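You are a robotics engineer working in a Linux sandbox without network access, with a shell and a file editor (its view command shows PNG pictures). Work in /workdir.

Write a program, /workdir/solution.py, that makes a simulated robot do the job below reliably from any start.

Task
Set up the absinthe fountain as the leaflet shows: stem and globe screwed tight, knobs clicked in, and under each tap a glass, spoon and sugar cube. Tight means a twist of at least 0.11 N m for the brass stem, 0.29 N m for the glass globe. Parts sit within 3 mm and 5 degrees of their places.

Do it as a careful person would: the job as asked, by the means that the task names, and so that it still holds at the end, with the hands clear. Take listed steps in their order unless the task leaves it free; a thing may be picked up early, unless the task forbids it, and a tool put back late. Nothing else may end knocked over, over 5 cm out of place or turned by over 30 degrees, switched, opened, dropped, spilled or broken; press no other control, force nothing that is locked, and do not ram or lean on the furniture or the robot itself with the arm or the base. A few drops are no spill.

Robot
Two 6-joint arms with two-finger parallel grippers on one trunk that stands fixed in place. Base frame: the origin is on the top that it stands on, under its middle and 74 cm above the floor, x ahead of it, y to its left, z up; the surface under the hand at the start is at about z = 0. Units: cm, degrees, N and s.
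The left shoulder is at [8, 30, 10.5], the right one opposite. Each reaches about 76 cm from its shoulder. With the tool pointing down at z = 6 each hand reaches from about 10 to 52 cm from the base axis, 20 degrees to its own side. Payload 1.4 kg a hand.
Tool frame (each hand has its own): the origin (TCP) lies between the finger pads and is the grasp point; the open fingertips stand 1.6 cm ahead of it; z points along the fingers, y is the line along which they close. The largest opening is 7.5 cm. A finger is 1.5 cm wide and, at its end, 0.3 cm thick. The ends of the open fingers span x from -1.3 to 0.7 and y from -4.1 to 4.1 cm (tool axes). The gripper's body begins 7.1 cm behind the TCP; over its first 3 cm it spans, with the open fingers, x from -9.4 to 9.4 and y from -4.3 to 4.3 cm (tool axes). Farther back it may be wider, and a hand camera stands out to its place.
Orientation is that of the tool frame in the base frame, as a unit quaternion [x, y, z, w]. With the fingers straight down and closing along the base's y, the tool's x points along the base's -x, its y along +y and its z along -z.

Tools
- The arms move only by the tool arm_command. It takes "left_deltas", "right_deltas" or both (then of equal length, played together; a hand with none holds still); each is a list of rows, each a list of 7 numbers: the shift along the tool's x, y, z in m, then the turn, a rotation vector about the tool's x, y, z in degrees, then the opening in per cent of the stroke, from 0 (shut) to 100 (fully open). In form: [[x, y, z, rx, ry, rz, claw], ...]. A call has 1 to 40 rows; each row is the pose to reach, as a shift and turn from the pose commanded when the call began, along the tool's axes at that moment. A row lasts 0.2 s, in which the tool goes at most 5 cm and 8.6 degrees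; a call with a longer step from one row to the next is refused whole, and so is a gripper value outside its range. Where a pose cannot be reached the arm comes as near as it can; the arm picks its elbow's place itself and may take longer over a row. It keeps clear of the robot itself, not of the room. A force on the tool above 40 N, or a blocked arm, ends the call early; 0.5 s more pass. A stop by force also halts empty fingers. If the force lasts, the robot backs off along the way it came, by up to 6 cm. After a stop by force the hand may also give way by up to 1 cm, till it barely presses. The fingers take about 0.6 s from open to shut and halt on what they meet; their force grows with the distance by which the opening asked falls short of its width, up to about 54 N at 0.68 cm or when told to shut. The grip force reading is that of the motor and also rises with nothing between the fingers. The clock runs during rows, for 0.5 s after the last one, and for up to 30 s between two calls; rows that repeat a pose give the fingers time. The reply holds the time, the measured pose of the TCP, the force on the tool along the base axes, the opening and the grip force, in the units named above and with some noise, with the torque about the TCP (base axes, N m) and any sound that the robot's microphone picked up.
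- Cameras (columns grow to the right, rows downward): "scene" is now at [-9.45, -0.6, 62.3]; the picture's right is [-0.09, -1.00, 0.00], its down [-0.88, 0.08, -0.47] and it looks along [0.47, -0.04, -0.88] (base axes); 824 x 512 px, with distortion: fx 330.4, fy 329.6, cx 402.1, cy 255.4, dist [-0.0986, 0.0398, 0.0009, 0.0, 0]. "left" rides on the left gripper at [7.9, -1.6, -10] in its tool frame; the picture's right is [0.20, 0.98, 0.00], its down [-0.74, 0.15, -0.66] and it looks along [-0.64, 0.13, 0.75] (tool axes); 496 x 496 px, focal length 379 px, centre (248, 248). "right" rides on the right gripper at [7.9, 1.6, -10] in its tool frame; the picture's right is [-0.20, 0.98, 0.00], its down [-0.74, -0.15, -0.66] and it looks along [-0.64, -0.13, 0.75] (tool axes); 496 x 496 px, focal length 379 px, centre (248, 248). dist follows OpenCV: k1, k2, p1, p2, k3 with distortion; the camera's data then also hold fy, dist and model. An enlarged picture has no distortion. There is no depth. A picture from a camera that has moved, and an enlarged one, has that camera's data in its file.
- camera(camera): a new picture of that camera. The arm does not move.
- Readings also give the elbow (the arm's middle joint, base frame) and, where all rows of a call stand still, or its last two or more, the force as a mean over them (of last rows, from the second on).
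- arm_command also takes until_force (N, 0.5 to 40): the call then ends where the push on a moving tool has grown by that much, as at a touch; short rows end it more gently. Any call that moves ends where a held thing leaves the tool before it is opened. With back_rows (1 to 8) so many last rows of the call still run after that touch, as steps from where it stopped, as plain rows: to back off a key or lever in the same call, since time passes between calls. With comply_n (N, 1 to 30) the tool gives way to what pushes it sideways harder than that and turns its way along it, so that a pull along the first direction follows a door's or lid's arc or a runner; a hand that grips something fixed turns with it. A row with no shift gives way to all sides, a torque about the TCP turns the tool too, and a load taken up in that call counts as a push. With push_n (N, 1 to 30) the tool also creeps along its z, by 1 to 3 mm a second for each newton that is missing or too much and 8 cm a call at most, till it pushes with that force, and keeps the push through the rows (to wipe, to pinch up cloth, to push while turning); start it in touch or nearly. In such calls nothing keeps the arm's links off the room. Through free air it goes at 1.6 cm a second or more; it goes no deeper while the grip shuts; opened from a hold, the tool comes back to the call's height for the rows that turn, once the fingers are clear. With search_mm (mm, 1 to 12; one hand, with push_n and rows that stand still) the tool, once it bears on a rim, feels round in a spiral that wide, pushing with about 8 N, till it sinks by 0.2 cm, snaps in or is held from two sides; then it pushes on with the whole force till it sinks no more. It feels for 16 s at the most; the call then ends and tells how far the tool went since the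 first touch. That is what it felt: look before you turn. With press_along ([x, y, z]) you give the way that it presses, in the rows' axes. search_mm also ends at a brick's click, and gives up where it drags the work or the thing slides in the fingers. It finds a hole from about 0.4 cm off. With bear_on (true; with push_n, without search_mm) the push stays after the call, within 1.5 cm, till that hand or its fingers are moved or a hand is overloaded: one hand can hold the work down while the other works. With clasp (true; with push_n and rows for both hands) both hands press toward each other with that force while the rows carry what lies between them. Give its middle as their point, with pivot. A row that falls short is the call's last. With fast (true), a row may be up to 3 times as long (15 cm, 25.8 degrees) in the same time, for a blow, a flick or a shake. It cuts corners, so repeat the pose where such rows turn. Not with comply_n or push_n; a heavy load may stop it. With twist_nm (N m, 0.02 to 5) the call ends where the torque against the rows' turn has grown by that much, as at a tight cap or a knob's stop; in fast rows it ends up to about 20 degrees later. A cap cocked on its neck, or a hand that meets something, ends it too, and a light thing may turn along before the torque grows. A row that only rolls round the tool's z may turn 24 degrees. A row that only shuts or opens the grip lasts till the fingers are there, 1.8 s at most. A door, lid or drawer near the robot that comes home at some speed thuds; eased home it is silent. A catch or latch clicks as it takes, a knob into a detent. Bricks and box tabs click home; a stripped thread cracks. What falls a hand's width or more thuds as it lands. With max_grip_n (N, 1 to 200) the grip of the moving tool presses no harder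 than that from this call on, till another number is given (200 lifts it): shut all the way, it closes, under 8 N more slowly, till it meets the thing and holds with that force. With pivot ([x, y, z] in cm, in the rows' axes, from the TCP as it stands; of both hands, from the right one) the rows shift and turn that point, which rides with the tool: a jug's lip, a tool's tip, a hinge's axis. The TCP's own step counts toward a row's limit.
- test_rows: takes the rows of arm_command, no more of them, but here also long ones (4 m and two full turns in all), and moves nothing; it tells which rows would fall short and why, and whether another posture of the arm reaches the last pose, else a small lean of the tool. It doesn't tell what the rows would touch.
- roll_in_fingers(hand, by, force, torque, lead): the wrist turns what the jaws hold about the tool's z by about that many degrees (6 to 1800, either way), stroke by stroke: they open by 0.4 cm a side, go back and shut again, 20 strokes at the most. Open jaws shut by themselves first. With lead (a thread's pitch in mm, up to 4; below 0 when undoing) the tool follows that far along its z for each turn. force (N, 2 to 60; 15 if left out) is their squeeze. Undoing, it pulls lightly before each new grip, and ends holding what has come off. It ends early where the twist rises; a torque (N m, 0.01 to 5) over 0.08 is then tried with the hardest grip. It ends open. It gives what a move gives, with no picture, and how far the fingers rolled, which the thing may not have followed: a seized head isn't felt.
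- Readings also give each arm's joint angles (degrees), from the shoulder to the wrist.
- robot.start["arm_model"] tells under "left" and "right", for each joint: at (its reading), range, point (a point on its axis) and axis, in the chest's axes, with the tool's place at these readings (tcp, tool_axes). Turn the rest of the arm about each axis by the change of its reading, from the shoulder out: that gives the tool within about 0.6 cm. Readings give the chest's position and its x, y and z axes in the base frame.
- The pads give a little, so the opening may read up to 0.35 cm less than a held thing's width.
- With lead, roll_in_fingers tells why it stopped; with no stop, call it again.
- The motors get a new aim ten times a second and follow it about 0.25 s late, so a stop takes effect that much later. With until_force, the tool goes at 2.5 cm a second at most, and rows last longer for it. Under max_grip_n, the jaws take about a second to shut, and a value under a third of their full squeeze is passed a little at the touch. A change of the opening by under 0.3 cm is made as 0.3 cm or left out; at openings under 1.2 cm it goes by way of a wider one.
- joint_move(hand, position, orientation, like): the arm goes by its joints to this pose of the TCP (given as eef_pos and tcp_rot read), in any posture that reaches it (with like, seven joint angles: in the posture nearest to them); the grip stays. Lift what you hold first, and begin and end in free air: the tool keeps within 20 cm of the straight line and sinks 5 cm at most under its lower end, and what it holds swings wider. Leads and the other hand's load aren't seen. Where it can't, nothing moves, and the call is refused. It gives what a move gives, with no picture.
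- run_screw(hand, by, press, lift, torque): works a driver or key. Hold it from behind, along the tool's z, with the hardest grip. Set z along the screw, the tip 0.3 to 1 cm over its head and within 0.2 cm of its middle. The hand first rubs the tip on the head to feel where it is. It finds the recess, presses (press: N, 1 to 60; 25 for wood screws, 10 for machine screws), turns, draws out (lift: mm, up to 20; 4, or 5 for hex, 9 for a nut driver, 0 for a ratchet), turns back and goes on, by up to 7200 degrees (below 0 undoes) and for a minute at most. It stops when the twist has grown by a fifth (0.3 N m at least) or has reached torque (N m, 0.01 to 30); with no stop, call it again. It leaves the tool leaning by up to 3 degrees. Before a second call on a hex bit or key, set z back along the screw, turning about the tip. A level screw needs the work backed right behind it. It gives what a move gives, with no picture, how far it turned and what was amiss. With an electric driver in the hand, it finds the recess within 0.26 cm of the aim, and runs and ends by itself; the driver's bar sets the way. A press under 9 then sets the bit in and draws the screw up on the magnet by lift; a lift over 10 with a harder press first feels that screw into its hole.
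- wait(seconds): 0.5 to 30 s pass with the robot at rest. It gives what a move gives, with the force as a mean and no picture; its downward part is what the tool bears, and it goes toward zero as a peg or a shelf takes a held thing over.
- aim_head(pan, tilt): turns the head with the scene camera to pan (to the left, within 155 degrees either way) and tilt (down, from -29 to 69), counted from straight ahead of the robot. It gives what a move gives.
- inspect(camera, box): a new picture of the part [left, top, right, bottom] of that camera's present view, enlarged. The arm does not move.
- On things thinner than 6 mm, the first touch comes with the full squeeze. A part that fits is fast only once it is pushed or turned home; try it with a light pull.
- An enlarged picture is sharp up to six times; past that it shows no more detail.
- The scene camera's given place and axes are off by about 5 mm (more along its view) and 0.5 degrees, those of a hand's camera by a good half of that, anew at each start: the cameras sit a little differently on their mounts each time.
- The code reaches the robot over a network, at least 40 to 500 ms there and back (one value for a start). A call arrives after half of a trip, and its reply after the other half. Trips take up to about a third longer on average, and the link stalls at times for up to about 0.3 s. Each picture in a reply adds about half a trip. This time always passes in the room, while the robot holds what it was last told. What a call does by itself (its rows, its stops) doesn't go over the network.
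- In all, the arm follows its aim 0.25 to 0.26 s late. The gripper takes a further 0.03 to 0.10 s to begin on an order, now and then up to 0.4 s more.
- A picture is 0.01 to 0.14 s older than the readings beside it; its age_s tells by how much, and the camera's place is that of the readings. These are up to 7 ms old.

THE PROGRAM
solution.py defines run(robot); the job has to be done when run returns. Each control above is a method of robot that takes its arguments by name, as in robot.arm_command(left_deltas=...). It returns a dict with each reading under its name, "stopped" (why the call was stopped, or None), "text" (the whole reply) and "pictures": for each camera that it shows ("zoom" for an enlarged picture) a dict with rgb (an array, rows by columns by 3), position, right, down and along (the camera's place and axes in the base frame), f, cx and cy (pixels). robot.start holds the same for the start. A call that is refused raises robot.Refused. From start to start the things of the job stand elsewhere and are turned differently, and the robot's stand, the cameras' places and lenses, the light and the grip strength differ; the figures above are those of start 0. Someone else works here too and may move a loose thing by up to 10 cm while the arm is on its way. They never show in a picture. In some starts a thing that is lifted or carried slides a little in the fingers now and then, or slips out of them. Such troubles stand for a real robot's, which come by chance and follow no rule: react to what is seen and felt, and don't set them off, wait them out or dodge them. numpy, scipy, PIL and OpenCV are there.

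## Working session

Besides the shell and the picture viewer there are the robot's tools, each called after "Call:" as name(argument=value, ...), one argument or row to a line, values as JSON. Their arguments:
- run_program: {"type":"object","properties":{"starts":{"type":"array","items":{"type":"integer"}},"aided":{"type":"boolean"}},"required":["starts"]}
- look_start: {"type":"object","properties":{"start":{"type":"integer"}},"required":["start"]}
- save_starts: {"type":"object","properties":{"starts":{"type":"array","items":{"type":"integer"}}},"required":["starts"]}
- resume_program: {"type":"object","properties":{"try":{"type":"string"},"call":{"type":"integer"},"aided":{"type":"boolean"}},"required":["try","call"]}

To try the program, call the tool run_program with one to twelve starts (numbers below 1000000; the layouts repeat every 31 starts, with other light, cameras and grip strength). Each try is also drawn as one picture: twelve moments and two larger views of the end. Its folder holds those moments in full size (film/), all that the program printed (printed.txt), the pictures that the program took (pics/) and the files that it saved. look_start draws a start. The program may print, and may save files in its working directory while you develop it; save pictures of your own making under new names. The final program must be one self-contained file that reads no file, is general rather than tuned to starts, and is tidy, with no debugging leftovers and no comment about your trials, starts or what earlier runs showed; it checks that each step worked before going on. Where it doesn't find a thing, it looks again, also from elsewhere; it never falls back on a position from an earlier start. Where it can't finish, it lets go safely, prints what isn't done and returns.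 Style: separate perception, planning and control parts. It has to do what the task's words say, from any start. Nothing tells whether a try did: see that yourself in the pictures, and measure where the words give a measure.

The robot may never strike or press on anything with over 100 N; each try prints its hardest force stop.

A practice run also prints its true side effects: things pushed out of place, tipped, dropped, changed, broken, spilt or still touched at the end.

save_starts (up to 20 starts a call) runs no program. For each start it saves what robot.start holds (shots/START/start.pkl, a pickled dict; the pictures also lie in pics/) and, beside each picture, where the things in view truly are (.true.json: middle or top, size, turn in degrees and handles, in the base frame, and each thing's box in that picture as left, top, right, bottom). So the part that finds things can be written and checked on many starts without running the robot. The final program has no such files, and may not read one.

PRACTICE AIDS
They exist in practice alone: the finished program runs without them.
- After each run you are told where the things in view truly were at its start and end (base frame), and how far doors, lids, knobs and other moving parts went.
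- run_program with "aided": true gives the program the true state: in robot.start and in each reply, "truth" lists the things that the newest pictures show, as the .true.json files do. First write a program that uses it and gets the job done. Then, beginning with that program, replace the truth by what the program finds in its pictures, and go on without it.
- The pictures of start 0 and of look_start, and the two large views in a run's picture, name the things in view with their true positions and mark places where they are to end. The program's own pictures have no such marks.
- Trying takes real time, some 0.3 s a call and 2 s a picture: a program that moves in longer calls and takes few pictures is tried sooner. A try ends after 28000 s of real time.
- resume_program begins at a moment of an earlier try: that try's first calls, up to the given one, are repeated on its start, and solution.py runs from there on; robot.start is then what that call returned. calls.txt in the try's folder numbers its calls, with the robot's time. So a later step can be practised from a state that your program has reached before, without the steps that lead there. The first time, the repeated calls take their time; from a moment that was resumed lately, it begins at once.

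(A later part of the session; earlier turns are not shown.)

```bash
cd /workdir; cat src/00_head.py src/10_geometry.py src/20_shapes.py
```

```text
"""Sets up the absinthe fountain with a two-armed robot.

The file has five parts: geometry, the shapes of the things, perception (outlines of known
shapes fitted to pictures), planning (kinematics, clearance, grasps, paths) and control (moves
steered by the cameras), followed by the leaflet's steps. Units are cm, degrees and N.
"""
import collections
import contextlib
import copy
import functools
import itertools
import math

import cv2
import numpy as np
from scipy.sparse.csgraph import dijkstra
from scipy.spatial import ConvexHull
from scipy.spatial.transform import Rotation


# ------------------------------------------------------------------------------------------------
# Geometry
# ------------------------------------------------------------------------------------------------

UP = np.array([0.0, 0.0, 1.0])


def spin(axis, degrees):
    """4x4 turn about coordinate axis 0, 1 or 2; an array of angles gives an array of turns."""
    angle = np.radians(degrees)
    i, j = (axis + 1) % 3, (axis + 2) % 3
    T = np.zeros(np.shape(angle) + (4, 4))
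    T[..., axis, axis] = T[..., 3, 3] = 1
    T[..., i, i] = T[..., j, j] = np.cos(angle)
    T[..., j, i] = np.sin(angle)
    T[..., i, j] = -np.sin(angle)
    return T


def rot_x(degrees):
    return spin(0, degrees)


def rot_y(degrees):
    return spin(1, degrees)


def rot_z(degrees):
    return spin(2, degrees)


def shift(x, y, z):
    T = np.zeros(np.broadcast(x, y, z).shape + (4, 4)) + np.eye(4)
    T[..., 0, 3], T[..., 1, 3], T[..., 2, 3] = x, y, z
    return T


def pose_of(rotation, position):
    T = np.eye(4)
    T[:3, :3], T[:3, 3] = rotation, position
    return T


def inverse(T):
    return np.linalg.inv(T)


def apply(T, points):
    """Carries points by one pose or by a stack of poses."""
    points = np.asarray(points, float)
    if T.ndim == 2:
        return points @ T[:3, :3].T + T[:3, 3]
    return points @ np.swapaxes(T[..., :3, :3], -1, -2) + T[..., None, :3, 3]


def from_twist(twist):
    """Pose from a shift and a rotation vector in radians."""
    return pose_of(cv2.Rodrigues(np.array(twist[3:], float))[0], twist[:3])


def to_twist(T):
    return np.concatenate([T[:3, 3], Rotation.from_matrix(T[:3, :3]).as_rotvec()])


def gap(A, B):
    """Distance and angle between two poses."""
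    cosine = (np.sum(A[:3, :3] * B[:3, :3]) - 1) / 2
    return norm(A[:3, 3] - B[:3, 3]), math.degrees(math.acos(min(1.0, max(-1.0, cosine))))


def norm(v):
    return np.linalg.norm(v, axis=-1)


def unit(v):
    v = np.asarray(v, float)
    return v / np.maximum(norm(v), 1e-12)[..., None]


def wrap(degrees, period=360):
    return (degrees + period / 2) % period - period / 2


def heading(v):
    return math.degrees(math.atan2(v[1], v[0]))


def lean(T):
    """Angle between a pose's z axis and the vertical."""
    return math.degrees(math.acos(min(1.0, max(-1.0, T[2, 2]))))


def straight(A, B, step=2.0, turn=6.0):
    """Poses along the straight way from A (left out) to B."""
    twist = to_twist(inverse(A) @ B)
    count = int(max(norm(twist[:3]) / step, math.degrees(norm(twist[3:])) / turn)) + 1
    return [A @ from_twist(twist * i / count) for i in range(1, count + 1)]


# ------------------------------------------------------------------------------------------------
# Shapes
# ------------------------------------------------------------------------------------------------

# How the inside of an outline differs from what lies round it, as weights on log(R, G, B).
TINTS = {
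    "none": (0.0, 0.0, 0.0),
    "brass": (0.45, 0.45, -0.9),
    "green": (-0.75, 0.85, -0.1),
    "white": (0.0, 0.35, 0.65),
    "steel": (-0.7, 0.1, 0.9),
    "clear": (-0.8, 0.0, 0.8),
    "dark": (-0.6, -0.4, -0.1),
    "wood": (0.7, 0.4, -0.4),
}
TINT_INDEX = {name: i for i, name in enumerate(TINTS)}
TINT_TABLE = np.array(list(TINTS.values()))
COMPASS = unit([way for way in itertools.product((-1, 0, 1), repeat=3) if any(way)])


class Convex:
    """A convex solid, kept as half spaces."""

    def __init__(self, points):
        hull = ConvexHull(points)
        self.corners = hull.points[hull.vertices]
        self.planes = np.unique(hull.equations.round(4), axis=0)
        bevels = np.column_stack([COMPASS, -(self.corners @ COMPASS.T).max(0)])
        self.bevelled = np.vstack([self.planes, bevels]).T
        self.centre = (self.corners.min(0) + self.corners.max(0)) / 2
        self.radius = norm(self.corners - self.centre).max()

    def hides(self, points, eye):
        """Which of the points lie behind this solid as seen from the eye."""
        rays = eye - points
        along = np.clip(((self.centre - points) * rays).sum(1) / (rays * rays).sum(1), 0, 1)
        hidden = norm(points + along[:, None] * rays - self.centre) < self.radius
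        if hidden.any():
            height = points[hidden] @ self.planes[:, :3].T + self.planes[:, 3] + 0.03
            rate = rays[hidden] @ self.planes[:, :3].T
            rate[np.abs(rate) < 1e-9] = 1e-9
            enter = np.where(rate < 0, -height / rate, 0).max(1)
            leave = np.where(rate > 0, -height / rate, 1).min(1)
            hidden[hidden] = np.maximum(enter, 0) < np.minimum(leave, 1)
        return hidden


def box_corners(x, y, z):
    return np.array(list(itertools.product(x, y, z)), float)


def rod(a, b, radius, far_radius=None, sides=10):
    """Corners of a many-sided rod from a to b."""
    a, b = np.array(a, float), np.array(b, float)
    axis = unit(b - a)
    u = unit(np.cross(axis, [1, 0, 0] if abs(axis[0]) < 0.9 else [0, 1, 0]))
    angle = np.arange(sides) * 2 * np.pi / sides
    ring = np.outer(np.cos(angle), u) + np.outer(np.sin(angle), np.cross(axis, u))
    return np.vstack([a + radius * ring, b + (radius if far_radius is None else far_radius) * ring])


class Shape:
    """A rigid shape: its edges, its turned surfaces and the convex solids that fill it."""

    def __init__(self, spacing=0.12):
        self.spacing = spacing
        self.edges = np.zeros((0, 14))   # point, tangent, two face normals, tint, kind
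        self.lathes = []
        self.solids = []

    def _add_edges(self, points, tangent, first, second, tint, kind):
        columns = [np.broadcast_to(c, points.shape) for c in (points, tangent, first, second)]
        tail = np.broadcast_to([TINT_INDEX[tint], kind], (len(points), 2))
        self.edges = np.vstack([self.edges, np.hstack(columns + [tail])])

    def _add_line(self, a, b, first, second, tint, kind):
        count = round(norm(b - a) / self.spacing)
        if count:
            share = (np.arange(count)[:, None] + 0.5) / count
            self._add_edges(a + share * (b - a), unit(b - a), first, second, tint, kind)

    def solid(self, points):
        self.solids.append(Convex(points))
        return self

    def lathe(self, profile, tint, at=np.eye(4), filled=True, ends=True):
        """A turned surface. The (radius, height) profile runs upward along the outside."""
        profile = np.array(profile, float)
        self.lathes.append((profile, at, TINT_INDEX[tint]))
        steps = unit(np.diff(profile, axis=0))
        normals = np.column_stack([steps[:, 1], -steps[:, 0]])
        for i in range(1, len(profile) - 1) if ends else ():
            (radius, height), before, after = profile[i], normals[i - 1], normals[i]
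            convex = before[0] * after[1] - before[1] * after[0] > 0
            sharp = before @ after < math.cos(math.radians(50))
            angle = np.linspace(0, 2 * np.pi, max(12, int(6.3 * radius / self.spacing)), False)
            out = np.column_stack([np.cos(angle), np.sin(angle), 0 * angle])
            turned = [v @ at[:3, :3].T for v in (np.cross(UP, out), before[0] * out + before[1] * UP,
                                                 after[0] * out + after[1] * UP)]
            if convex or sharp:
                self._add_edges(apply(at, radius * out + height * UP), *turned, tint,
                                convex + 2 * sharp)
        for (r0, z0), (r1, z1) in zip(profile, profile[1:]) if filled else ():
            if z1 > z0 + 0.05:
                self.solid(apply(at, rod([0, 0, z0], [0, 0, z1], max(r0, 0.01), max(r1, 0.01), 12)))
        return self

    def plate(self, outline, low, high, tint):
        """A flat piece with a counter-clockwise outline, or a slot with a clockwise one."""
        ring = np.column_stack([outline, np.zeros(len(outline))])
        sides = np.cross(unit(np.roll(ring, -1, 0) - ring), UP)
        for a, b, side, before in zip(ring, np.roll(ring, -1, 0), sides, np.roll(sides, 1, 0)):
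            self._add_line(a + high * UP, b + high * UP, side, UP, tint, 3)
            self._add_line(a + low * UP, b + low * UP, side, -UP, tint, 3)
            self._add_line(a + low * UP, a + high * UP, side, before, tint, 3)
        return self

    def block(self, points, tint):
        """The convex body round the points."""
        hull = ConvexHull(points)
        for i, (corners, others) in enumerate(zip(hull.simplices, hull.neighbors)):
            for k, j in enumerate(others):
                first, second = hull.equations[i, :3], hull.equations[j, :3]
                if j > i and first @ second < 0.9999:
                    a, b = hull.points[np.delete(corners, k)]
                    self._add_line(a, b, first, second, tint, 1 + 2 * (first @ second < 0.6))
        return self.solid(points)

    def loft(self, sections, tint):
        """A body through counter-clockwise cross sections, given from its root to its free end."""
        sections = np.array(sections, float)
        for low, high in zip(sections, sections[1:]):
            across = np.roll(low + high, -1, 0) - (low + high)
            sides = unit(np.cross(across, high - low + np.roll(high - low, -1, 0)))
            for a, b, side, before in zip(low, high, sides, np.roll(sides, 1, 0)):
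                self._add_line(a, b, side, before, tint, 1)
            self.solid(np.vstack([low, high]))
        for a, b, side in zip(high, np.roll(high, -1, 0), sides):
            self._add_line(a, b, side, UP, tint, 1)
        return self

    def corners(self):
        return np.vstack([solid.corners for solid in self.solids])

    def bounds(self):
        return np.array([self.corners.min(0), self.corners.max(0)])

    def skin(self):
        """Points spread thinly through the shape."""
        points = np.vstack([self.corners] + [(s.corners[:, None] * k + s.corners * (1 - k)).reshape(-1, 3)
                                             for s in self.solids for k in (0.25, 0.5)])
        cell = max(0.8, min(self.bounds[1] - self.bounds[0]) / 4)
        return points[np.unique(np.round(points / cell), axis=0, return_index=True)[1]]

    def distance(self, points):
        """From points to the shape; never more than the true distance, and below zero inside."""
        return np.min([(points @ s.bevelled[:3] + s.bevelled[3]).max(-1) for s in self.solids], 0)

    def outline(self, eye):
        """Edges as seen from the eye: points, tangents, outward ways, tints, and which are rims."""
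        e = self.edges
        sight = eye - e[:, :3]
        first, second = (sight * e[:, 6:9]).sum(1) > 0, (sight * e[:, 9:12]).sum(1) > 0
        rim = (first != second) & (e[:, 13] % 2 == 1)
        keep = rim | (first & second & (e[:, 13] >= 2))
        e = e[keep]
        rows = [np.column_stack([e[:, :6], e[:, 6:9] + e[:, 9:12], e[:, 12], rim[keep]])]
        for profile, at, tint in self.lathes:
            x, y, z = apply(inverse(at), eye)
            for a, b in zip(profile, profile[1:]):
                count = round(norm(b - a) / self.spacing)
                nr, nz = unit([b[1] - a[1], a[0] - b[0]])
                if not count or nr < 0.05:
                    continue
                cosine = (a[0] - nz / nr * (z - a[1])) / max(math.hypot(x, y), 1e-6)
                for side in (1, -1) if abs(cosine) < 1 else ():
                    angle = math.atan2(y, x) + side * math.acos(cosine)
                    plane = np.array([[math.cos(angle), math.sin(angle), 0], UP]) @ at[:3, :3].T
                    row = np.empty((count, 11))
                    share = (np.arange(count)[:, None] + 0.5) / count
                    row[:, :3] = (a + share * (b - a)) @ plane + at[:3, 3]
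                    row[:, 3:] = [*(unit(b - a) @ plane), *(np.array([nr, nz]) @ plane), tint, 1]
                    rows.append(row)
        return np.vstack(rows)


def mirrored(half):
    """Counter-clockwise outline from its right half, given from the bottom up."""
    return half + [(-x, y) for x, y in reversed(half)]


def rounded_box(x, y, z, radius):
    inner = box_corners(*[(a + radius, b - radius) for a, b in (x, y, z)])
    return (inner[:, None] + radius * COMPASS).reshape(-1, 3)


SLAB_TOP, BOSS_TOP, STUD_TOP = 2.12, 4.0, 5.1  # heights on the base
RING_X = 9.8                                   # rings, from the base's middle
STEM_COLLAR, STEM_TOP = 12.25, 16.3
HUB_HEIGHT, SOCKET_X, SOCKET_TOP = 3.0, 7.5, 2.4
KNOB_PIN, KNOB_HEIGHT = 1.4, 3.6
GLASS_HEIGHT, GLOBE_HEIGHT, LID_PLUG = 10.05, 11.2, 0.7
SPOON_THICKNESS, CUBE_SIZE = 0.2, 1.6
REST_HEIGHT, DISH_FLOOR = 1.6, 0.4


def base_shape():
    top = SLAB_TOP
    shape = Shape(0.2).block(rounded_box((-14, 14), (-5.75, 5.75), (0.3, top), 0.2), "white")
    shape.lathe([(0, top), (3.58, top), (3.58, 2.4), (1.82, 3.18), (1.6, BOSS_TOP), (0, BOSS_TOP)], "brass")
    shape.lathe([(0.35, BOSS_TOP), (0.35, STUD_TOP), (0, STUD_TOP)], "brass")
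    for x in (-RING_X, RING_X):
        shape.lathe([(2.9, top), (3.2, top), (3.2, 2.5), (2.9, 2.5), (2.9, top), (3.2, top)], "brass",
                    shift(x, 0, 0), filled=False)
    return shape


def stem_shape():
    return Shape().lathe([(0, 0), (1.58, 0), (1.49, 1.35), (0.89, 2.25), (1.22, 5.1), (1.21, 9.5),
                          (0.88, 11.05), (1.47, 11.77), (1.47, STEM_COLLAR), (0.58, STEM_COLLAR),
                          (0.58, 15.1), (0.36, 15.25), (0.36, STEM_TOP), (0, STEM_TOP)], "brass")


def crossarm_shape():
    shape = Shape().lathe([(0, 0), (1.64, 0), (1.64, HUB_HEIGHT), (0.61, HUB_HEIGHT), (0.61, 2.5)], "brass")
    for turn in (rot_z(0), rot_z(180)):
        shape.lathe([(0, 0.2), (0.55, 0.2), (0.99, 0.6), (0.99, SOCKET_TOP), (0.46, SOCKET_TOP),
                     (0.46, 2)], "brass", turn @ shift(SOCKET_X, 0, 0))
        tube = turn @ shift(0, 0, 1.2) @ rot_y(90)
        shape.lathe([(0.48, 1.6), (0.48, SOCKET_X - 1)], "brass", tube, ends=False)
        shape.lathe([(0.28, SOCKET_X + 1), (0.28, 9.5)], "brass", tube, ends=False)
        shape.lathe([(0, 0.25), (0.28, 0.25), (0.28, 0.9)], "brass", turn @ shift(RING_X, 0, 0))
    return shape


def knob_shape():
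    shape = Shape(0.06)
    shape.lathe([(0, 0), (0.28, 0), (0.38, 0.17), (0.38, KNOB_PIN), (0.78, KNOB_PIN), (0.78, 1.8),
                 (0.7, 1.8)], "brass")
    return shape.lathe([(0.7, 1.8), (0.87, 2.15), (0.86, 3.3), (0.65, 3.55), (0, KNOB_HEIGHT)], "green")


def glass_shape():
    return Shape().lathe([(0, 0), (2.48, 0), (2.48, 0.3), (0.76, 0.92), (0.72, 2.5), (1.18, 3.3),
                          (1.87, 4.1), (2.1, 5.5), (2.5, 7.8), (2.9, GLASS_HEIGHT),
                          (0, GLASS_HEIGHT)], "green")


def globe_shape():
    shape = Shape().lathe([(0, 0), (2.12, 0), (1.9, 1.6), (1.5, 1.6)], "brass")
    shape.lathe([(1.9, 1.6), (3.1, 2.2), (3.9, 2.9), (4.3, 3.6), (4.77, 5.4), (4.72, 6.3), (4.15, 7.9),
                 (3.5, 8.5), (2.54, 9.2), (2.54, 9.7)], "clear")
    return shape.lathe([(2.5, 9.7), (2.68, 9.7), (2.68, GLOBE_HEIGHT), (0, GLOBE_HEIGHT)], "brass")


def lid_shape():
    return Shape(0.1).lathe([(0, 0), (2.22, 0), (2.22, LID_PLUG), (2.8, LID_PLUG), (2.8, 1.0),
                             (1.7, 1.7), (0.5, 2.1), (0.78, 2.55), (0.75, 3.5), (0.54, 3.8), (0, 3.8)],
                            "brass")


def spoon_shape():
    """The origin is under the middle of the slots; the tip points along y."""
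    handle = [(0.3, -8.92), (0.54, -8.6), (0.4, -4.0)]
    blade = [(0.4, -4.0), (1.7, -3.1), (1.78, -2.7), (1.52, 2.4), (1.35, 2.8), (0.15, 4.17)]
    shape = Shape(0.1).plate(mirrored(handle + blade[1:]), 0, SPOON_THICKNESS, "steel")
    for x, y in itertools.product((-0.9, 0, 0.9), (-1.8, -0.1, 1.6)):
        slot = [(x - 0.13, y - 0.6), (x - 0.13, y + 0.6), (x + 0.13, y + 0.6), (x + 0.13, y - 0.6)]
        shape.plate(slot, SPOON_THICKNESS - 0.01, SPOON_THICKNESS, "none")
    for half in (handle, blade):
        shape.solid([(x, y, z) for x, y in mirrored(half) for z in (0, SPOON_THICKNESS)])
    return shape


def cube_shape():
    return Shape(0.08).block(box_corners((-0.78, 0.78), (-0.78, 0.78), (0.02, 1.58)), "white")


def rest_shape():
    shape = Shape(0.15).block(box_corners((-3.4, 3.4), (-0.5, 0.5), (0, 0.8)), "wood")
    for x in (-3.9, 3.9):
        shape.block(box_corners((x - 0.5, x + 0.5), (-4.8, 4.8), (0, REST_HEIGHT)), "wood")
    return shape


def dish_shape():
    half = [(4.3, -3.35), (4.75, -3.2), (4.95, -2.7), (4.95, 2.7), (4.75, 3.2), (4.3, 3.35)]
    shape = Shape(0.15).plate(mirrored(half), 0.1, 0.7, "dark")
    shape.solid([(x, y, z) for x, y in mirrored(half) for z in (0.1, DISH_FLOOR)])
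    for side in (1, -1):
        shape.solid(box_corners((-4.3, 4.3), (2.9 * side, 3.35 * side), (0.1, 0.7)))
        shape.solid(box_corners((4.5 * side, 4.95 * side), (-2.7, 2.7), (0.1, 0.7)))
    return shape


def leaflet_shape():
    """The board faces toward -x; the origin is under the middle of its lower edge."""
    shape = Shape(0.5).block([(x, y, z) for x, z in ((0, 0.2), (0.2, 0.1), (12.4, 26.5), (12.6, 26.4))
                              for y in (-21, 21)], "white")
    return shape.solid([(x, y, z) for x, z in ((1, 0), (19.3, 0), (13, 26)) for y in (-20.8, 20.8)])


def pick_block_shape():
    shape = Shape(0.25).block(box_corners((-10, 10), (-2.25, 2.25), (0, 2.6)), "wood")
    return shape.solid(box_corners((-9, 9), (-0.9, 0.9), (2.6, 13.2)))


SHAPES = {"base": base_shape(), "stem": stem_shape(), "crossarm": crossarm_shape(),
          "knob": knob_shape(), "glass": glass_shape(), "globe": globe_shape(), "lid": lid_shape(),
          "spoon": spoon_shape(), "cube": cube_shape(), "rest": rest_shape(), "dish": dish_shape(),
          "block": Shape(0.15).block(box_corners((-5, 5), (-1.8, 1.8), (0, 2)), "wood"),
          "stand": Shape(0.3).block(box_corners((-13.5, 13.5), (-3.5, 3.5), (0, 3.2)), "dark"),
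          "leaflet": leaflet_shape(), "pick block": pick_block_shape()}

PARTS = {"stem": 1, "glass": 2, "spoon": 2, "cube": 2, "crossarm": 1, "knob": 2, "globe": 1, "lid": 1}

# The turns about its axis that leave each thing looking the same; round things go by ten degrees.
TURNS = {kind: rot_z(np.arange(0, 360, {"stem": 10, "glass": 10, "knob": 10, "globe": 10, "lid": 10, "cube": 90,
                                        "spoon": 360, "leaflet": 360}.get(kind, 180))) for kind in SHAPES}


def resting_poses(shape, leans):
    """Poses in which a shape lies on the table, on the faces of its hull nearest to these leans."""
    planes, poses = ConvexHull(shape.corners).equations, []
    for degrees in leans:
        down = -rot_y(degrees)[2, :3]
        down = planes[(planes[:, :3] @ down).argmax(), :3]
        pose = rot_y(math.degrees(math.atan2(math.hypot(*down[:2]), -down[2])))
        middle = apply(pose, shape.bounds.mean(0))
        poses.append(shift(-middle[0], -middle[1], -apply(pose, shape.corners)[:, 2].min()) @ pose)
    return poses


# How each thing may lie on the table; the first way is the usual one.
RESTS = {kind: [np.eye(4)] for kind in SHAPES} | {kind: resting_poses(SHAPES[kind], leans) for kind, leans in {
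    "stem": (90, 0), "knob": (90,), "glass": (0, 90)}.items()}
RESTS["spoon"].insert(0, shift(0, 0, REST_HEIGHT))

# The heights at which things lie on other things.
FLOORS = {"base": SLAB_TOP, "dish": DISH_FLOOR}

# Cross sections of a finger in the tool frame: z, the two limits of x, and the two limits of y
# counted from the gripping face.
FINGER = np.array([[-6.5, 0.78, -9.4, 0.6, 2.7], [-5, 0.78, -6.7, 0.42, 2.3], [-3, 0.79, -4.41, 0.19, 1.47],
                   [-1.5, 0.8, -3.08, 0.1, 0.8], [0, 0.76, -1.72, 0.01, 0.53], [1, 0.76, -0.85, 0, 0.34],
                   [1.6, 0.7, -0.35, 0.01, 0.28]])
OPENING = 7.5


@functools.cache
def fingers_shape(width):
    shape = Shape(0.1)
    for side in (1, -1):
        shape.loft([[(x, side * (width / 2 + y), z) for x, y in ((a, c), (a, d), (b, d), (b, c))][::side]
                    for z, a, b, c, d in FINGER[1:]], "dark")
    return shape


@functools.cache
def finger_balls(width):
    """Balls (x, y, z, radius) that fill both fingers."""
    balls = []
    for z in (1.45, 1.0, 0.5, -0.1, -0.9, -1.8, -2.9, -4.1, -5.4):
        front, back, inner, outer = (np.interp(z, FINGER[:, 0], FINGER[:, i]) for i in range(1, 5))
        radius = (outer - inner) / 2
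        for x in np.linspace(front - radius, back + radius, int((front - back) / (3.2 * radius)) + 1):
            balls += [(x, side * (width / 2 + inner + radius), z, radius) for side in (1, -1)]
    return np.array(balls)


def hand_balls(side):
    """Balls that fill the gripper's body, its motor and its camera."""
    body = [(x, y, -7.8, 1.8) for x in (-8.2, -5.6, -3, -0.4) for y in (-4, -1.4, 1.4, 4)]
    motor = [(-4.4, 0, z, 3.6) for z in (-11.5, -14.5, -17.5, -20)] + [(-8.3, 0, -10.2, 2)]
    stalk = [(x, -0.15 * side * (x + 2), -12.3, 1.1) for x in (0.5, 2.8, 5.1)]
    return np.array(body + motor + stalk + [(8.7, -1.75 * side, -11.3, 2.5)])


PALM = Shape().solid(box_corners((-9.4, 0.9), (-5, 5), (-9, -6.2))).solid(rod((-4.4, 0, -9), (-4.4, 0, -20), 3.2))


def lens_mount_shape(side):
    shape = Shape().solid(rod((-1.6, 0, -12.5), (7, -1.5 * side, -12), 0.7))
    return shape.solid(rod((8.7, -1.75 * side, -13.2), (8.7, -1.75 * side, -9.8), 2))


# The links of an arm as rods in their own frames: link, one end, the other end, radius.
LINKS = [(1, (0, 0, 0), (0, 0, 26.4), 4.3), (2, (0, 0, 0), (-6, 0, 3), 4.8),
         (2, (-6, 0, 0), (-6, 0, 24.5), 3.8), (3, (0, 0, 0), (0, 0, 7.4), 4.3), (3, (-4.5, 0, 6.6), (-8, 0, 7), 4.1)]
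PEDESTAL = Shape().solid(rod((0, 0, -10.5), (0, 0, 4), 5.5)).solid(box_corners((-6, 6), (-10, 10), (-10.5, -9)))
```

```bash
cd /workdir; cat src/30_vision.py
```

```text
# ------------------------------------------------------------------------------------------------
# Perception: fitting outlines to pictures
# ------------------------------------------------------------------------------------------------

def scatter(spread, at=np.eye(4)):
    """Covariance of a pose from spreads (cm, then degrees) along and about the axes of `at`."""
    spread = np.repeat(spread, 3) if len(spread) == 2 else np.array(spread, float)
    R = at[:3, :3]
    carry = np.block([[R, np.cross(at[:3, 3], R.T).T], [0 * R, R]])
    carry = carry * np.maximum(spread * np.repeat([1, np.pi / 180], 3), 1e-5)
    return carry @ carry.T


class Frame:
    """A pose relative to a parent frame. With a spread (cm and degrees) a fit may change it."""

    def __init__(self, pose=np.eye(4), spread=None, parent=None):
        self.parent = parent
        self.reset(pose, spread)

    def reset(self, pose=None, spread=None):
        self.pose = self.expected = self.pose if pose is None else pose
        self.posterior = self.covariance = scatter(spread) if np.ndim(spread) == 1 else spread

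    @property
    def world(self):
        return self.pose if self.parent is None else self.parent.world @ self.pose

    def rides_on(self, frame):
        return self is frame or (self.parent is not None and self.parent.rides_on(frame))

    def chain(self):
        """The frames that a fit may change, from this one up."""
        above = self.parent.chain() if self.parent else []
        return above if self.covariance is None else [self] + above


class Thing:
    """A shape at a frame."""

    def __init__(self, kind, frame, shape=None):
        self.kind, self.frame, self.shape = kind, frame, shape or SHAPES[kind]

    @property
    def pose(self):
        return self.frame.world

    @property
    def position(self):
        return self.frame.world[:3, 3]

    @property
    def middle(self):
        return apply(self.pose, self.shape.bounds.mean(0))

    def corners(self):
        return apply(self.pose, self.shape.corners)


def stand(thing, pose, slide, turn, parent=None):
    """Says that a thing rests at about this pose: it may be off sideways and about the vertical."""
    thing.frame.parent = parent
    thing.frame.reset(pose if parent is None else inverse(parent.world) @ pose)
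    level = inverse(pose) @ shift(*thing.middle)
    thing.frame.reset(spread=scatter((slide, slide, 0.02, 0.15, 0.15, turn), level))


def camera_pose(picture):
    axes = np.column_stack([picture["right"], picture["down"], picture["along"]])
    u, _, v = np.linalg.svd(axes)
    return pose_of(u @ v, picture["position"])


class View:
    """A picture without distortion, taken from a camera frame."""

    def __init__(self, picture, frame, blockers=()):
        self.frame, self.blockers = frame, list(blockers)
        self.rgb = np.ascontiguousarray(picture["rgb"])
        self.f, self.centre = float(picture["f"]), np.array([picture["cx"], picture["cy"]], float)
        self.size = np.array(self.rgb.shape[1::-1])
        self._blurred, self._slopes = {}, {}

    def blurred(self, sigma):
        if sigma not in self._blurred:
            self._blurred[sigma] = cv2.GaussianBlur(self.rgb.astype(np.float32), (0, 0), sigma)
        return self._blurred[sigma]

    def project(self, points):
        """Pixels and depths of points."""
        local = apply(inverse(self.frame.world), points)
        depth = local[..., 2]
        return self.f * local[..., :2] / np.maximum(depth, 1e-3)[..., None] + self.centre, depth

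    def pixel_rates(self, points):
        """How the pixels of points change as the points move: one 2x3 matrix a point."""
        pixels, depth = self.project(points)
        axes = self.frame.world[:3, :3].T
        rates = self.f * axes[:2] - (pixels - self.centre)[:, :, None] * axes[2]
        return rates / np.maximum(depth, 1e-3)[:, None, None]

    def inside(self, pixels, margin=0):
        return ((pixels > margin) & (pixels < self.size - margin)).all(-1)

    def on_level(self, pixels, height):
        """Where the rays through pixels meet a level plane."""
        T = self.frame.world
        flat = (np.asarray(pixels, float) - self.centre) / self.f
        rays = np.concatenate([flat, np.ones(flat.shape[:-1] + (1,))], -1) @ T[:3, :3].T
        return T[:3, 3] + rays * (height - T[2, 3]) / np.minimum(rays[..., 2:], -1e-3)

    def sample(self, image, pixels):
        spots = (pixels - 0.5).astype(np.float32)
        return cv2.remap(image, spots[..., 0], spots[..., 1], cv2.INTER_LINEAR,
                         borderMode=cv2.BORDER_REPLICATE)

    def slopes(self, tint, sigma):
        """Gradient of a tint across the picture, squashed to lengths under one."""
        if (tint, sigma) not in self._slopes:
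            weights = TINT_TABLE[tint] if tint else np.full(3, 0.33)
            level = np.log(self.blurred(1.0) + 20) @ weights.astype(np.float32)
            slope = np.dstack([cv2.Sobel(level, cv2.CV_32F, *d, scale=1 / 8) for d in ((1, 0), (0, 1))])
            length = np.sqrt((slope * slope).sum(2, keepdims=True))
            slope *= length / (length * length + 0.022 ** 2)
            slope = cv2.GaussianBlur(slope, (0, 0), sigma) * (0.6 + 0.45 * sigma)
            self._slopes[tint, sigma] = slope / np.maximum(1, norm(slope))[..., None]
        return self._slopes[tint, sigma]

    def edge_strength(self, pixels, normals, tints, sigma):
        """How well the picture shows edges with these outward normals at these pixels."""
        strength = np.zeros(pixels.shape[:-1], np.float32)
        for tint in np.unique(tints):
            chosen = tints == tint
            slope = self.sample(self.slopes(tint, sigma), pixels[:, chosen])
            across = -(slope * normals[..., chosen, :]).sum(-1)
            lengthwise = np.abs(slope[..., 0] * normals[..., chosen, 1]
                                - slope[..., 1] * normals[..., chosen, 0])
            strength[:, chosen] = np.maximum((across if tint else 0.5 * np.abs(across))
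                                             - 0.7 * lengthwise, 0)
        return strength * self.inside(pixels)


def hidden_by(things, points, eye):
    hidden = np.zeros(len(points), bool)
    for thing in things:
        back = inverse(thing.pose)
        local, local_eye = apply(back, points), apply(back, eye)
        for solid in thing.shape.solids:
            hidden |= solid.hides(local, local_eye)
    return hidden


class Trace:
    """The visible outline of one thing in one view, and the picture's edges near it."""

    def __init__(self, view, thing, others, limit=260):
        self.view, self.thing = view, thing
        T, eye = thing.pose, view.frame.world[:3, 3]
        rows = thing.shape.outline(apply(inverse(T), eye))
        pixels, depth = view.project(apply(T, rows[:, :3]))
        whole = max(len(rows), 1)
        rows = rows[view.inside(pixels, 3) & (depth > 2)]
        share = len(rows) / whole
        rows = rows[np.linspace(0, len(rows) - 1, min(len(rows), 2 * limit)).astype(int)]
        rows = rows[~hidden_by([thing], apply(T, rows[:, :3]), eye)]
        bare = max(len(rows), 1)
        blockers = [t for t in others if t is not thing] + view.blockers
        rows = rows[~hidden_by(blockers, apply(T, rows[:, :3]), eye)]
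        self.visible = share * len(rows) / bare
        rows = rows[np.linspace(0, len(rows) - 1, min(len(rows), limit)).astype(int)]
        self.local, self.rim = rows[:, :3], rows[:, 10] > 0
        self.tints = np.where(self.rim, rows[:, 9], 0).astype(int)
        rates = view.pixel_rates(self.points())
        tangent = unit(np.einsum("nij,nj->ni", rates, rows[:, 3:6] @ T[:3, :3].T))
        outward = np.einsum("nij,nj->ni", rates, rows[:, 6:9] @ T[:3, :3].T)
        self.normals = tangent[:, ::-1] * [1, -1]
        self.normals *= np.where((self.normals * outward).sum(1) < 0, -1, 1)[:, None]
        self.scale = view.f / max(norm(self.points().mean(0) - eye), 1) if len(rows) else 1
        self.noise = math.hypot(0.55, 0.018 * self.scale)
        self.support = 0.0

    def __len__(self):
        return len(self.local)

    def points(self):
        return apply(self.thing.pose, self.local)

    def find_edges(self, reach):
        """Notes the four best edges along each normal, within so many pixels."""
        step = max(1.0, reach / 24)
        offsets = np.arange(-math.ceil(reach / step) - 3, math.ceil(reach / step) + 4) * step
        self.anchors = self.view.project(self.points())[0]
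        line = self.anchors[:, None] + offsets[:, None] * self.normals[:, None]
        image = self.view.blurred(0.7 if step < 1.5 else 1.5)
        side = (self.normals[:, ::-1] * [1, -1])[:, None] * step
        colours = sum(self.view.sample(image, line + k * side) for k in (-2.5, -1, 1, 2.5)) / 4
        change = (colours[:, :-2] - colours[:, 2:]) / (cv2.blur(colours, (9, 1))[:, 1:-1] + 20)
        light = change.mean(2, keepdims=True)
        strength = np.sqrt((0.55 * light[..., 0]) ** 2 + ((change - light) ** 2).sum(2))
        tinted = (change * TINT_TABLE[self.tints][:, None]).sum(2)
        strength = strength + 0.8 * np.maximum(tinted, 0)
        a, b, c = strength[:, :-2], strength[:, 1:-1], strength[:, 2:]
        fitting = np.clip(0.45 + 1.6 * tinted[:, 1:-1] / (b + 1e-6), 0.15, 1)
        quality = ((b > a) & (b >= c)) * b * b / (b * b + 0.06 ** 2) * fitting
        quality *= self.view.inside(line[:, 2:-2], 1) * np.sqrt(b / (b.max(1, keepdims=True) + 1e-6))
        where = offsets[2:-2] + step * 0.5 * (a - c) / np.minimum(a - 2 * b + c, -1e-6)
        best = np.argsort(-quality, axis=1)[:, :4]
        self.offsets = np.take_along_axis(where, best, 1)
        self.quality = np.take_along_axis(quality, best, 1)

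    def misses(self, width):
        """Distance from each outline point to its edge, and the trust in that edge."""
        moved = ((self.view.project(self.points())[0] - self.anchors) * self.normals).sum(1)
        miss = self.offsets - moved[:, None]
        likely = self.quality * np.exp(-0.5 * (miss / width) ** 2)
        total = likely.sum(1)
        return (likely * miss).sum(1) / (total + 1e-9), total / (total + 0.12)


class Fit:
    """Moves the free frames of views and things until the outlines lie on the pictures' edges.

    The pairs of view and thing are taken in turn, each searched for only as far as the earlier
    ones leave it uncertain. A pair whose outline the picture does not bear out is left out.
    """

    def __init__(self, pairs, others=(), least_support=0.45):
        self.others = list({id(t): t for t in list(others) + [t for _, t in pairs]}.values())
        frames = [f for view, thing in pairs for f in view.frame.chain() + thing.frame.chain()]
        self.frames = list({id(f): f for f in frames}.values())
        self.prior = np.zeros((6 * len(self.frames),) * 2)
        for i, frame in enumerate(self.frames):
            self.prior[6 * i:6 * i + 6, 6 * i:6 * i + 6] = np.linalg.inv(frame.covariance)
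        self.covariance = np.linalg.inv(self.prior)
        self.traces = []
        self.random = np.random.default_rng(0)
        for view, thing in pairs:
            self._take_up(view, thing, least_support)
        self.traces = [Trace(t.view, t.thing, self.others) for t in self.traces]
        self.traces = [t for t in self.traces if len(t) >= 12]
        for trace in self.traces:
            trace.find_edges(4 * trace.noise + 2)
        self._settle(self.traces, (1.6, 1.3, 1.1, 1.1))
        for i, frame in enumerate(self.frames):
            frame.posterior = self.covariance[6 * i:6 * i + 6, 6 * i:6 * i + 6]

    def support(self, thing, view=None):
        """The best share of a thing's outline that a picture bore out."""
        return max([t.support for t in self.traces if t.thing is thing and view in (None, t.view)],
                   default=0.0)

    def _rates(self, trace):
        """How the outline's pixels change with each free frame."""
        points = trace.points()
        pixel = trace.view.pixel_rates(points)
        rates = np.zeros((len(points), 2, 6 * len(self.frames)))
        for sign, owner in ((1, trace.thing.frame), (-1, trace.view.frame)):
            for frame in owner.chain():
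                T, i = frame.world, 6 * self.frames.index(frame)
                rates[:, :, i:i + 3] += sign * pixel @ T[:3, :3]
                rates[:, :, i + 3:i + 6] += sign * np.cross((points - T[:3, 3])[:, None], pixel) @ T[:3, :3]
        return rates

    def _move(self, step):
        for i, frame in enumerate(self.frames):
            frame.pose = frame.pose @ from_twist(step[6 * i:6 * i + 6])

    def _search(self, trace):
        """Tries many poses within the present uncertainty and moves to the best one."""
        pick = np.linspace(0, len(trace) - 1, min(len(trace), 110)).astype(int)
        root = np.linalg.cholesky(self.covariance + 1e-12 * np.eye(len(self.covariance)))
        rates = self._rates(trace)[pick] @ root / math.sqrt(len(pick))
        _, sizes, ways = np.linalg.svd(rates.reshape(-1, len(root)), full_matrices=False)
        used = sizes > 0.8
        if not used.any() or sizes[0] < 1.5 * trace.noise:
            return
        sizes, ways = sizes[used], ways[used]
        moves = (rates @ ways.T * math.sqrt(len(pick))).reshape(-1, len(sizes)).T
        pixels = trace.view.project(trace.points()[pick])[0]
        best, width = np.zeros((1, len(sizes))), np.full(len(sizes), 1.25)
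        sigmas = [s for s in (12, 6, 3, 1.5) if s < max(sizes[0] / 2, 2)]
        for sigma in sigmas + sigmas[-1:]:
            count = 1500 if len(best) == 1 and sizes[0] > 6 else 600
            trials = best[np.arange(count) % len(best)]
            trials[len(best):] += width * self.random.normal(size=trials[len(best):].shape)
            spots = pixels + (trials @ moves).reshape(count, -1, 2)
            score = trace.view.edge_strength(spots, trace.normals[pick], trace.tints[pick], sigma)
            score = score.mean(1) - 0.006 * (trials * trials).sum(1)
            best, width = trials[np.argsort(-score)[:12]], np.minimum(0.8 * sigma / sizes, 0.6)
        self._move(root @ ways.T @ best[0])

    def _settle(self, traces, widths):
        """Least-squares steps with edges trusted within these multiples of their noise."""
        for width in widths:
            matrix = self.prior.copy()
            drift = [to_twist(inverse(f.expected) @ f.pose) for f in self.frames]
            pull = -self.prior @ np.concatenate(drift or [[]])
            for trace in traces:
                miss, trust = trace.misses(trace.noise * (width if trace is traces[-1] else min(width, 2)))
                trace.support = float(trust[trace.rim].mean()) if trace.rim.any() else 0.0
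                rates = (self._rates(trace) * trace.normals[:, :, None]).sum(1)
                weight = trust * min(1, 40 / len(trace)) / trace.noise ** 2
                matrix += rates.T @ (weight[:, None] * rates)
                pull += rates.T @ (weight * miss)
            self.covariance = np.linalg.inv(matrix)
            self._move(self.covariance @ pull)

    def _take_up(self, view, thing, least_support):
        before, covariance = [f.pose for f in self.frames], self.covariance
        trace = Trace(view, thing, self.others)
        if len(trace) >= 12:
            self._search(trace)
        for widths in ((5, 3.5, 2.5, 2), (2.5, 1.8, 1.4, 1.2, 1.2)):
            trace = Trace(view, thing, self.others)
            if len(trace) < 12:
                break
            trace.find_edges(2.5 * widths[0] * trace.noise)
            self._settle(self.traces + [trace], widths)
        if len(trace) >= 12 and trace.support >= least_support:
            self.traces.append(trace)
        else:
            self.covariance = covariance
            for frame, pose in zip(self.frames, before):
                frame.pose = pose


def agreement(views, thing, others):
    """The share of a thing's visible outline that the views bear out, and how much of it is visible."""
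    borne = seen = 0.0
    for view in views:
        trace = Trace(view, thing, others)
        if len(trace) >= 12 and trace.rim.any():
            trace.find_edges(4 * trace.noise + 2)
            borne += trace.visible * trace.misses(1.2 * trace.noise)[1][trace.rim].mean()
            seen += trace.visible
    return borne / max(seen, 1e-6), seen
```

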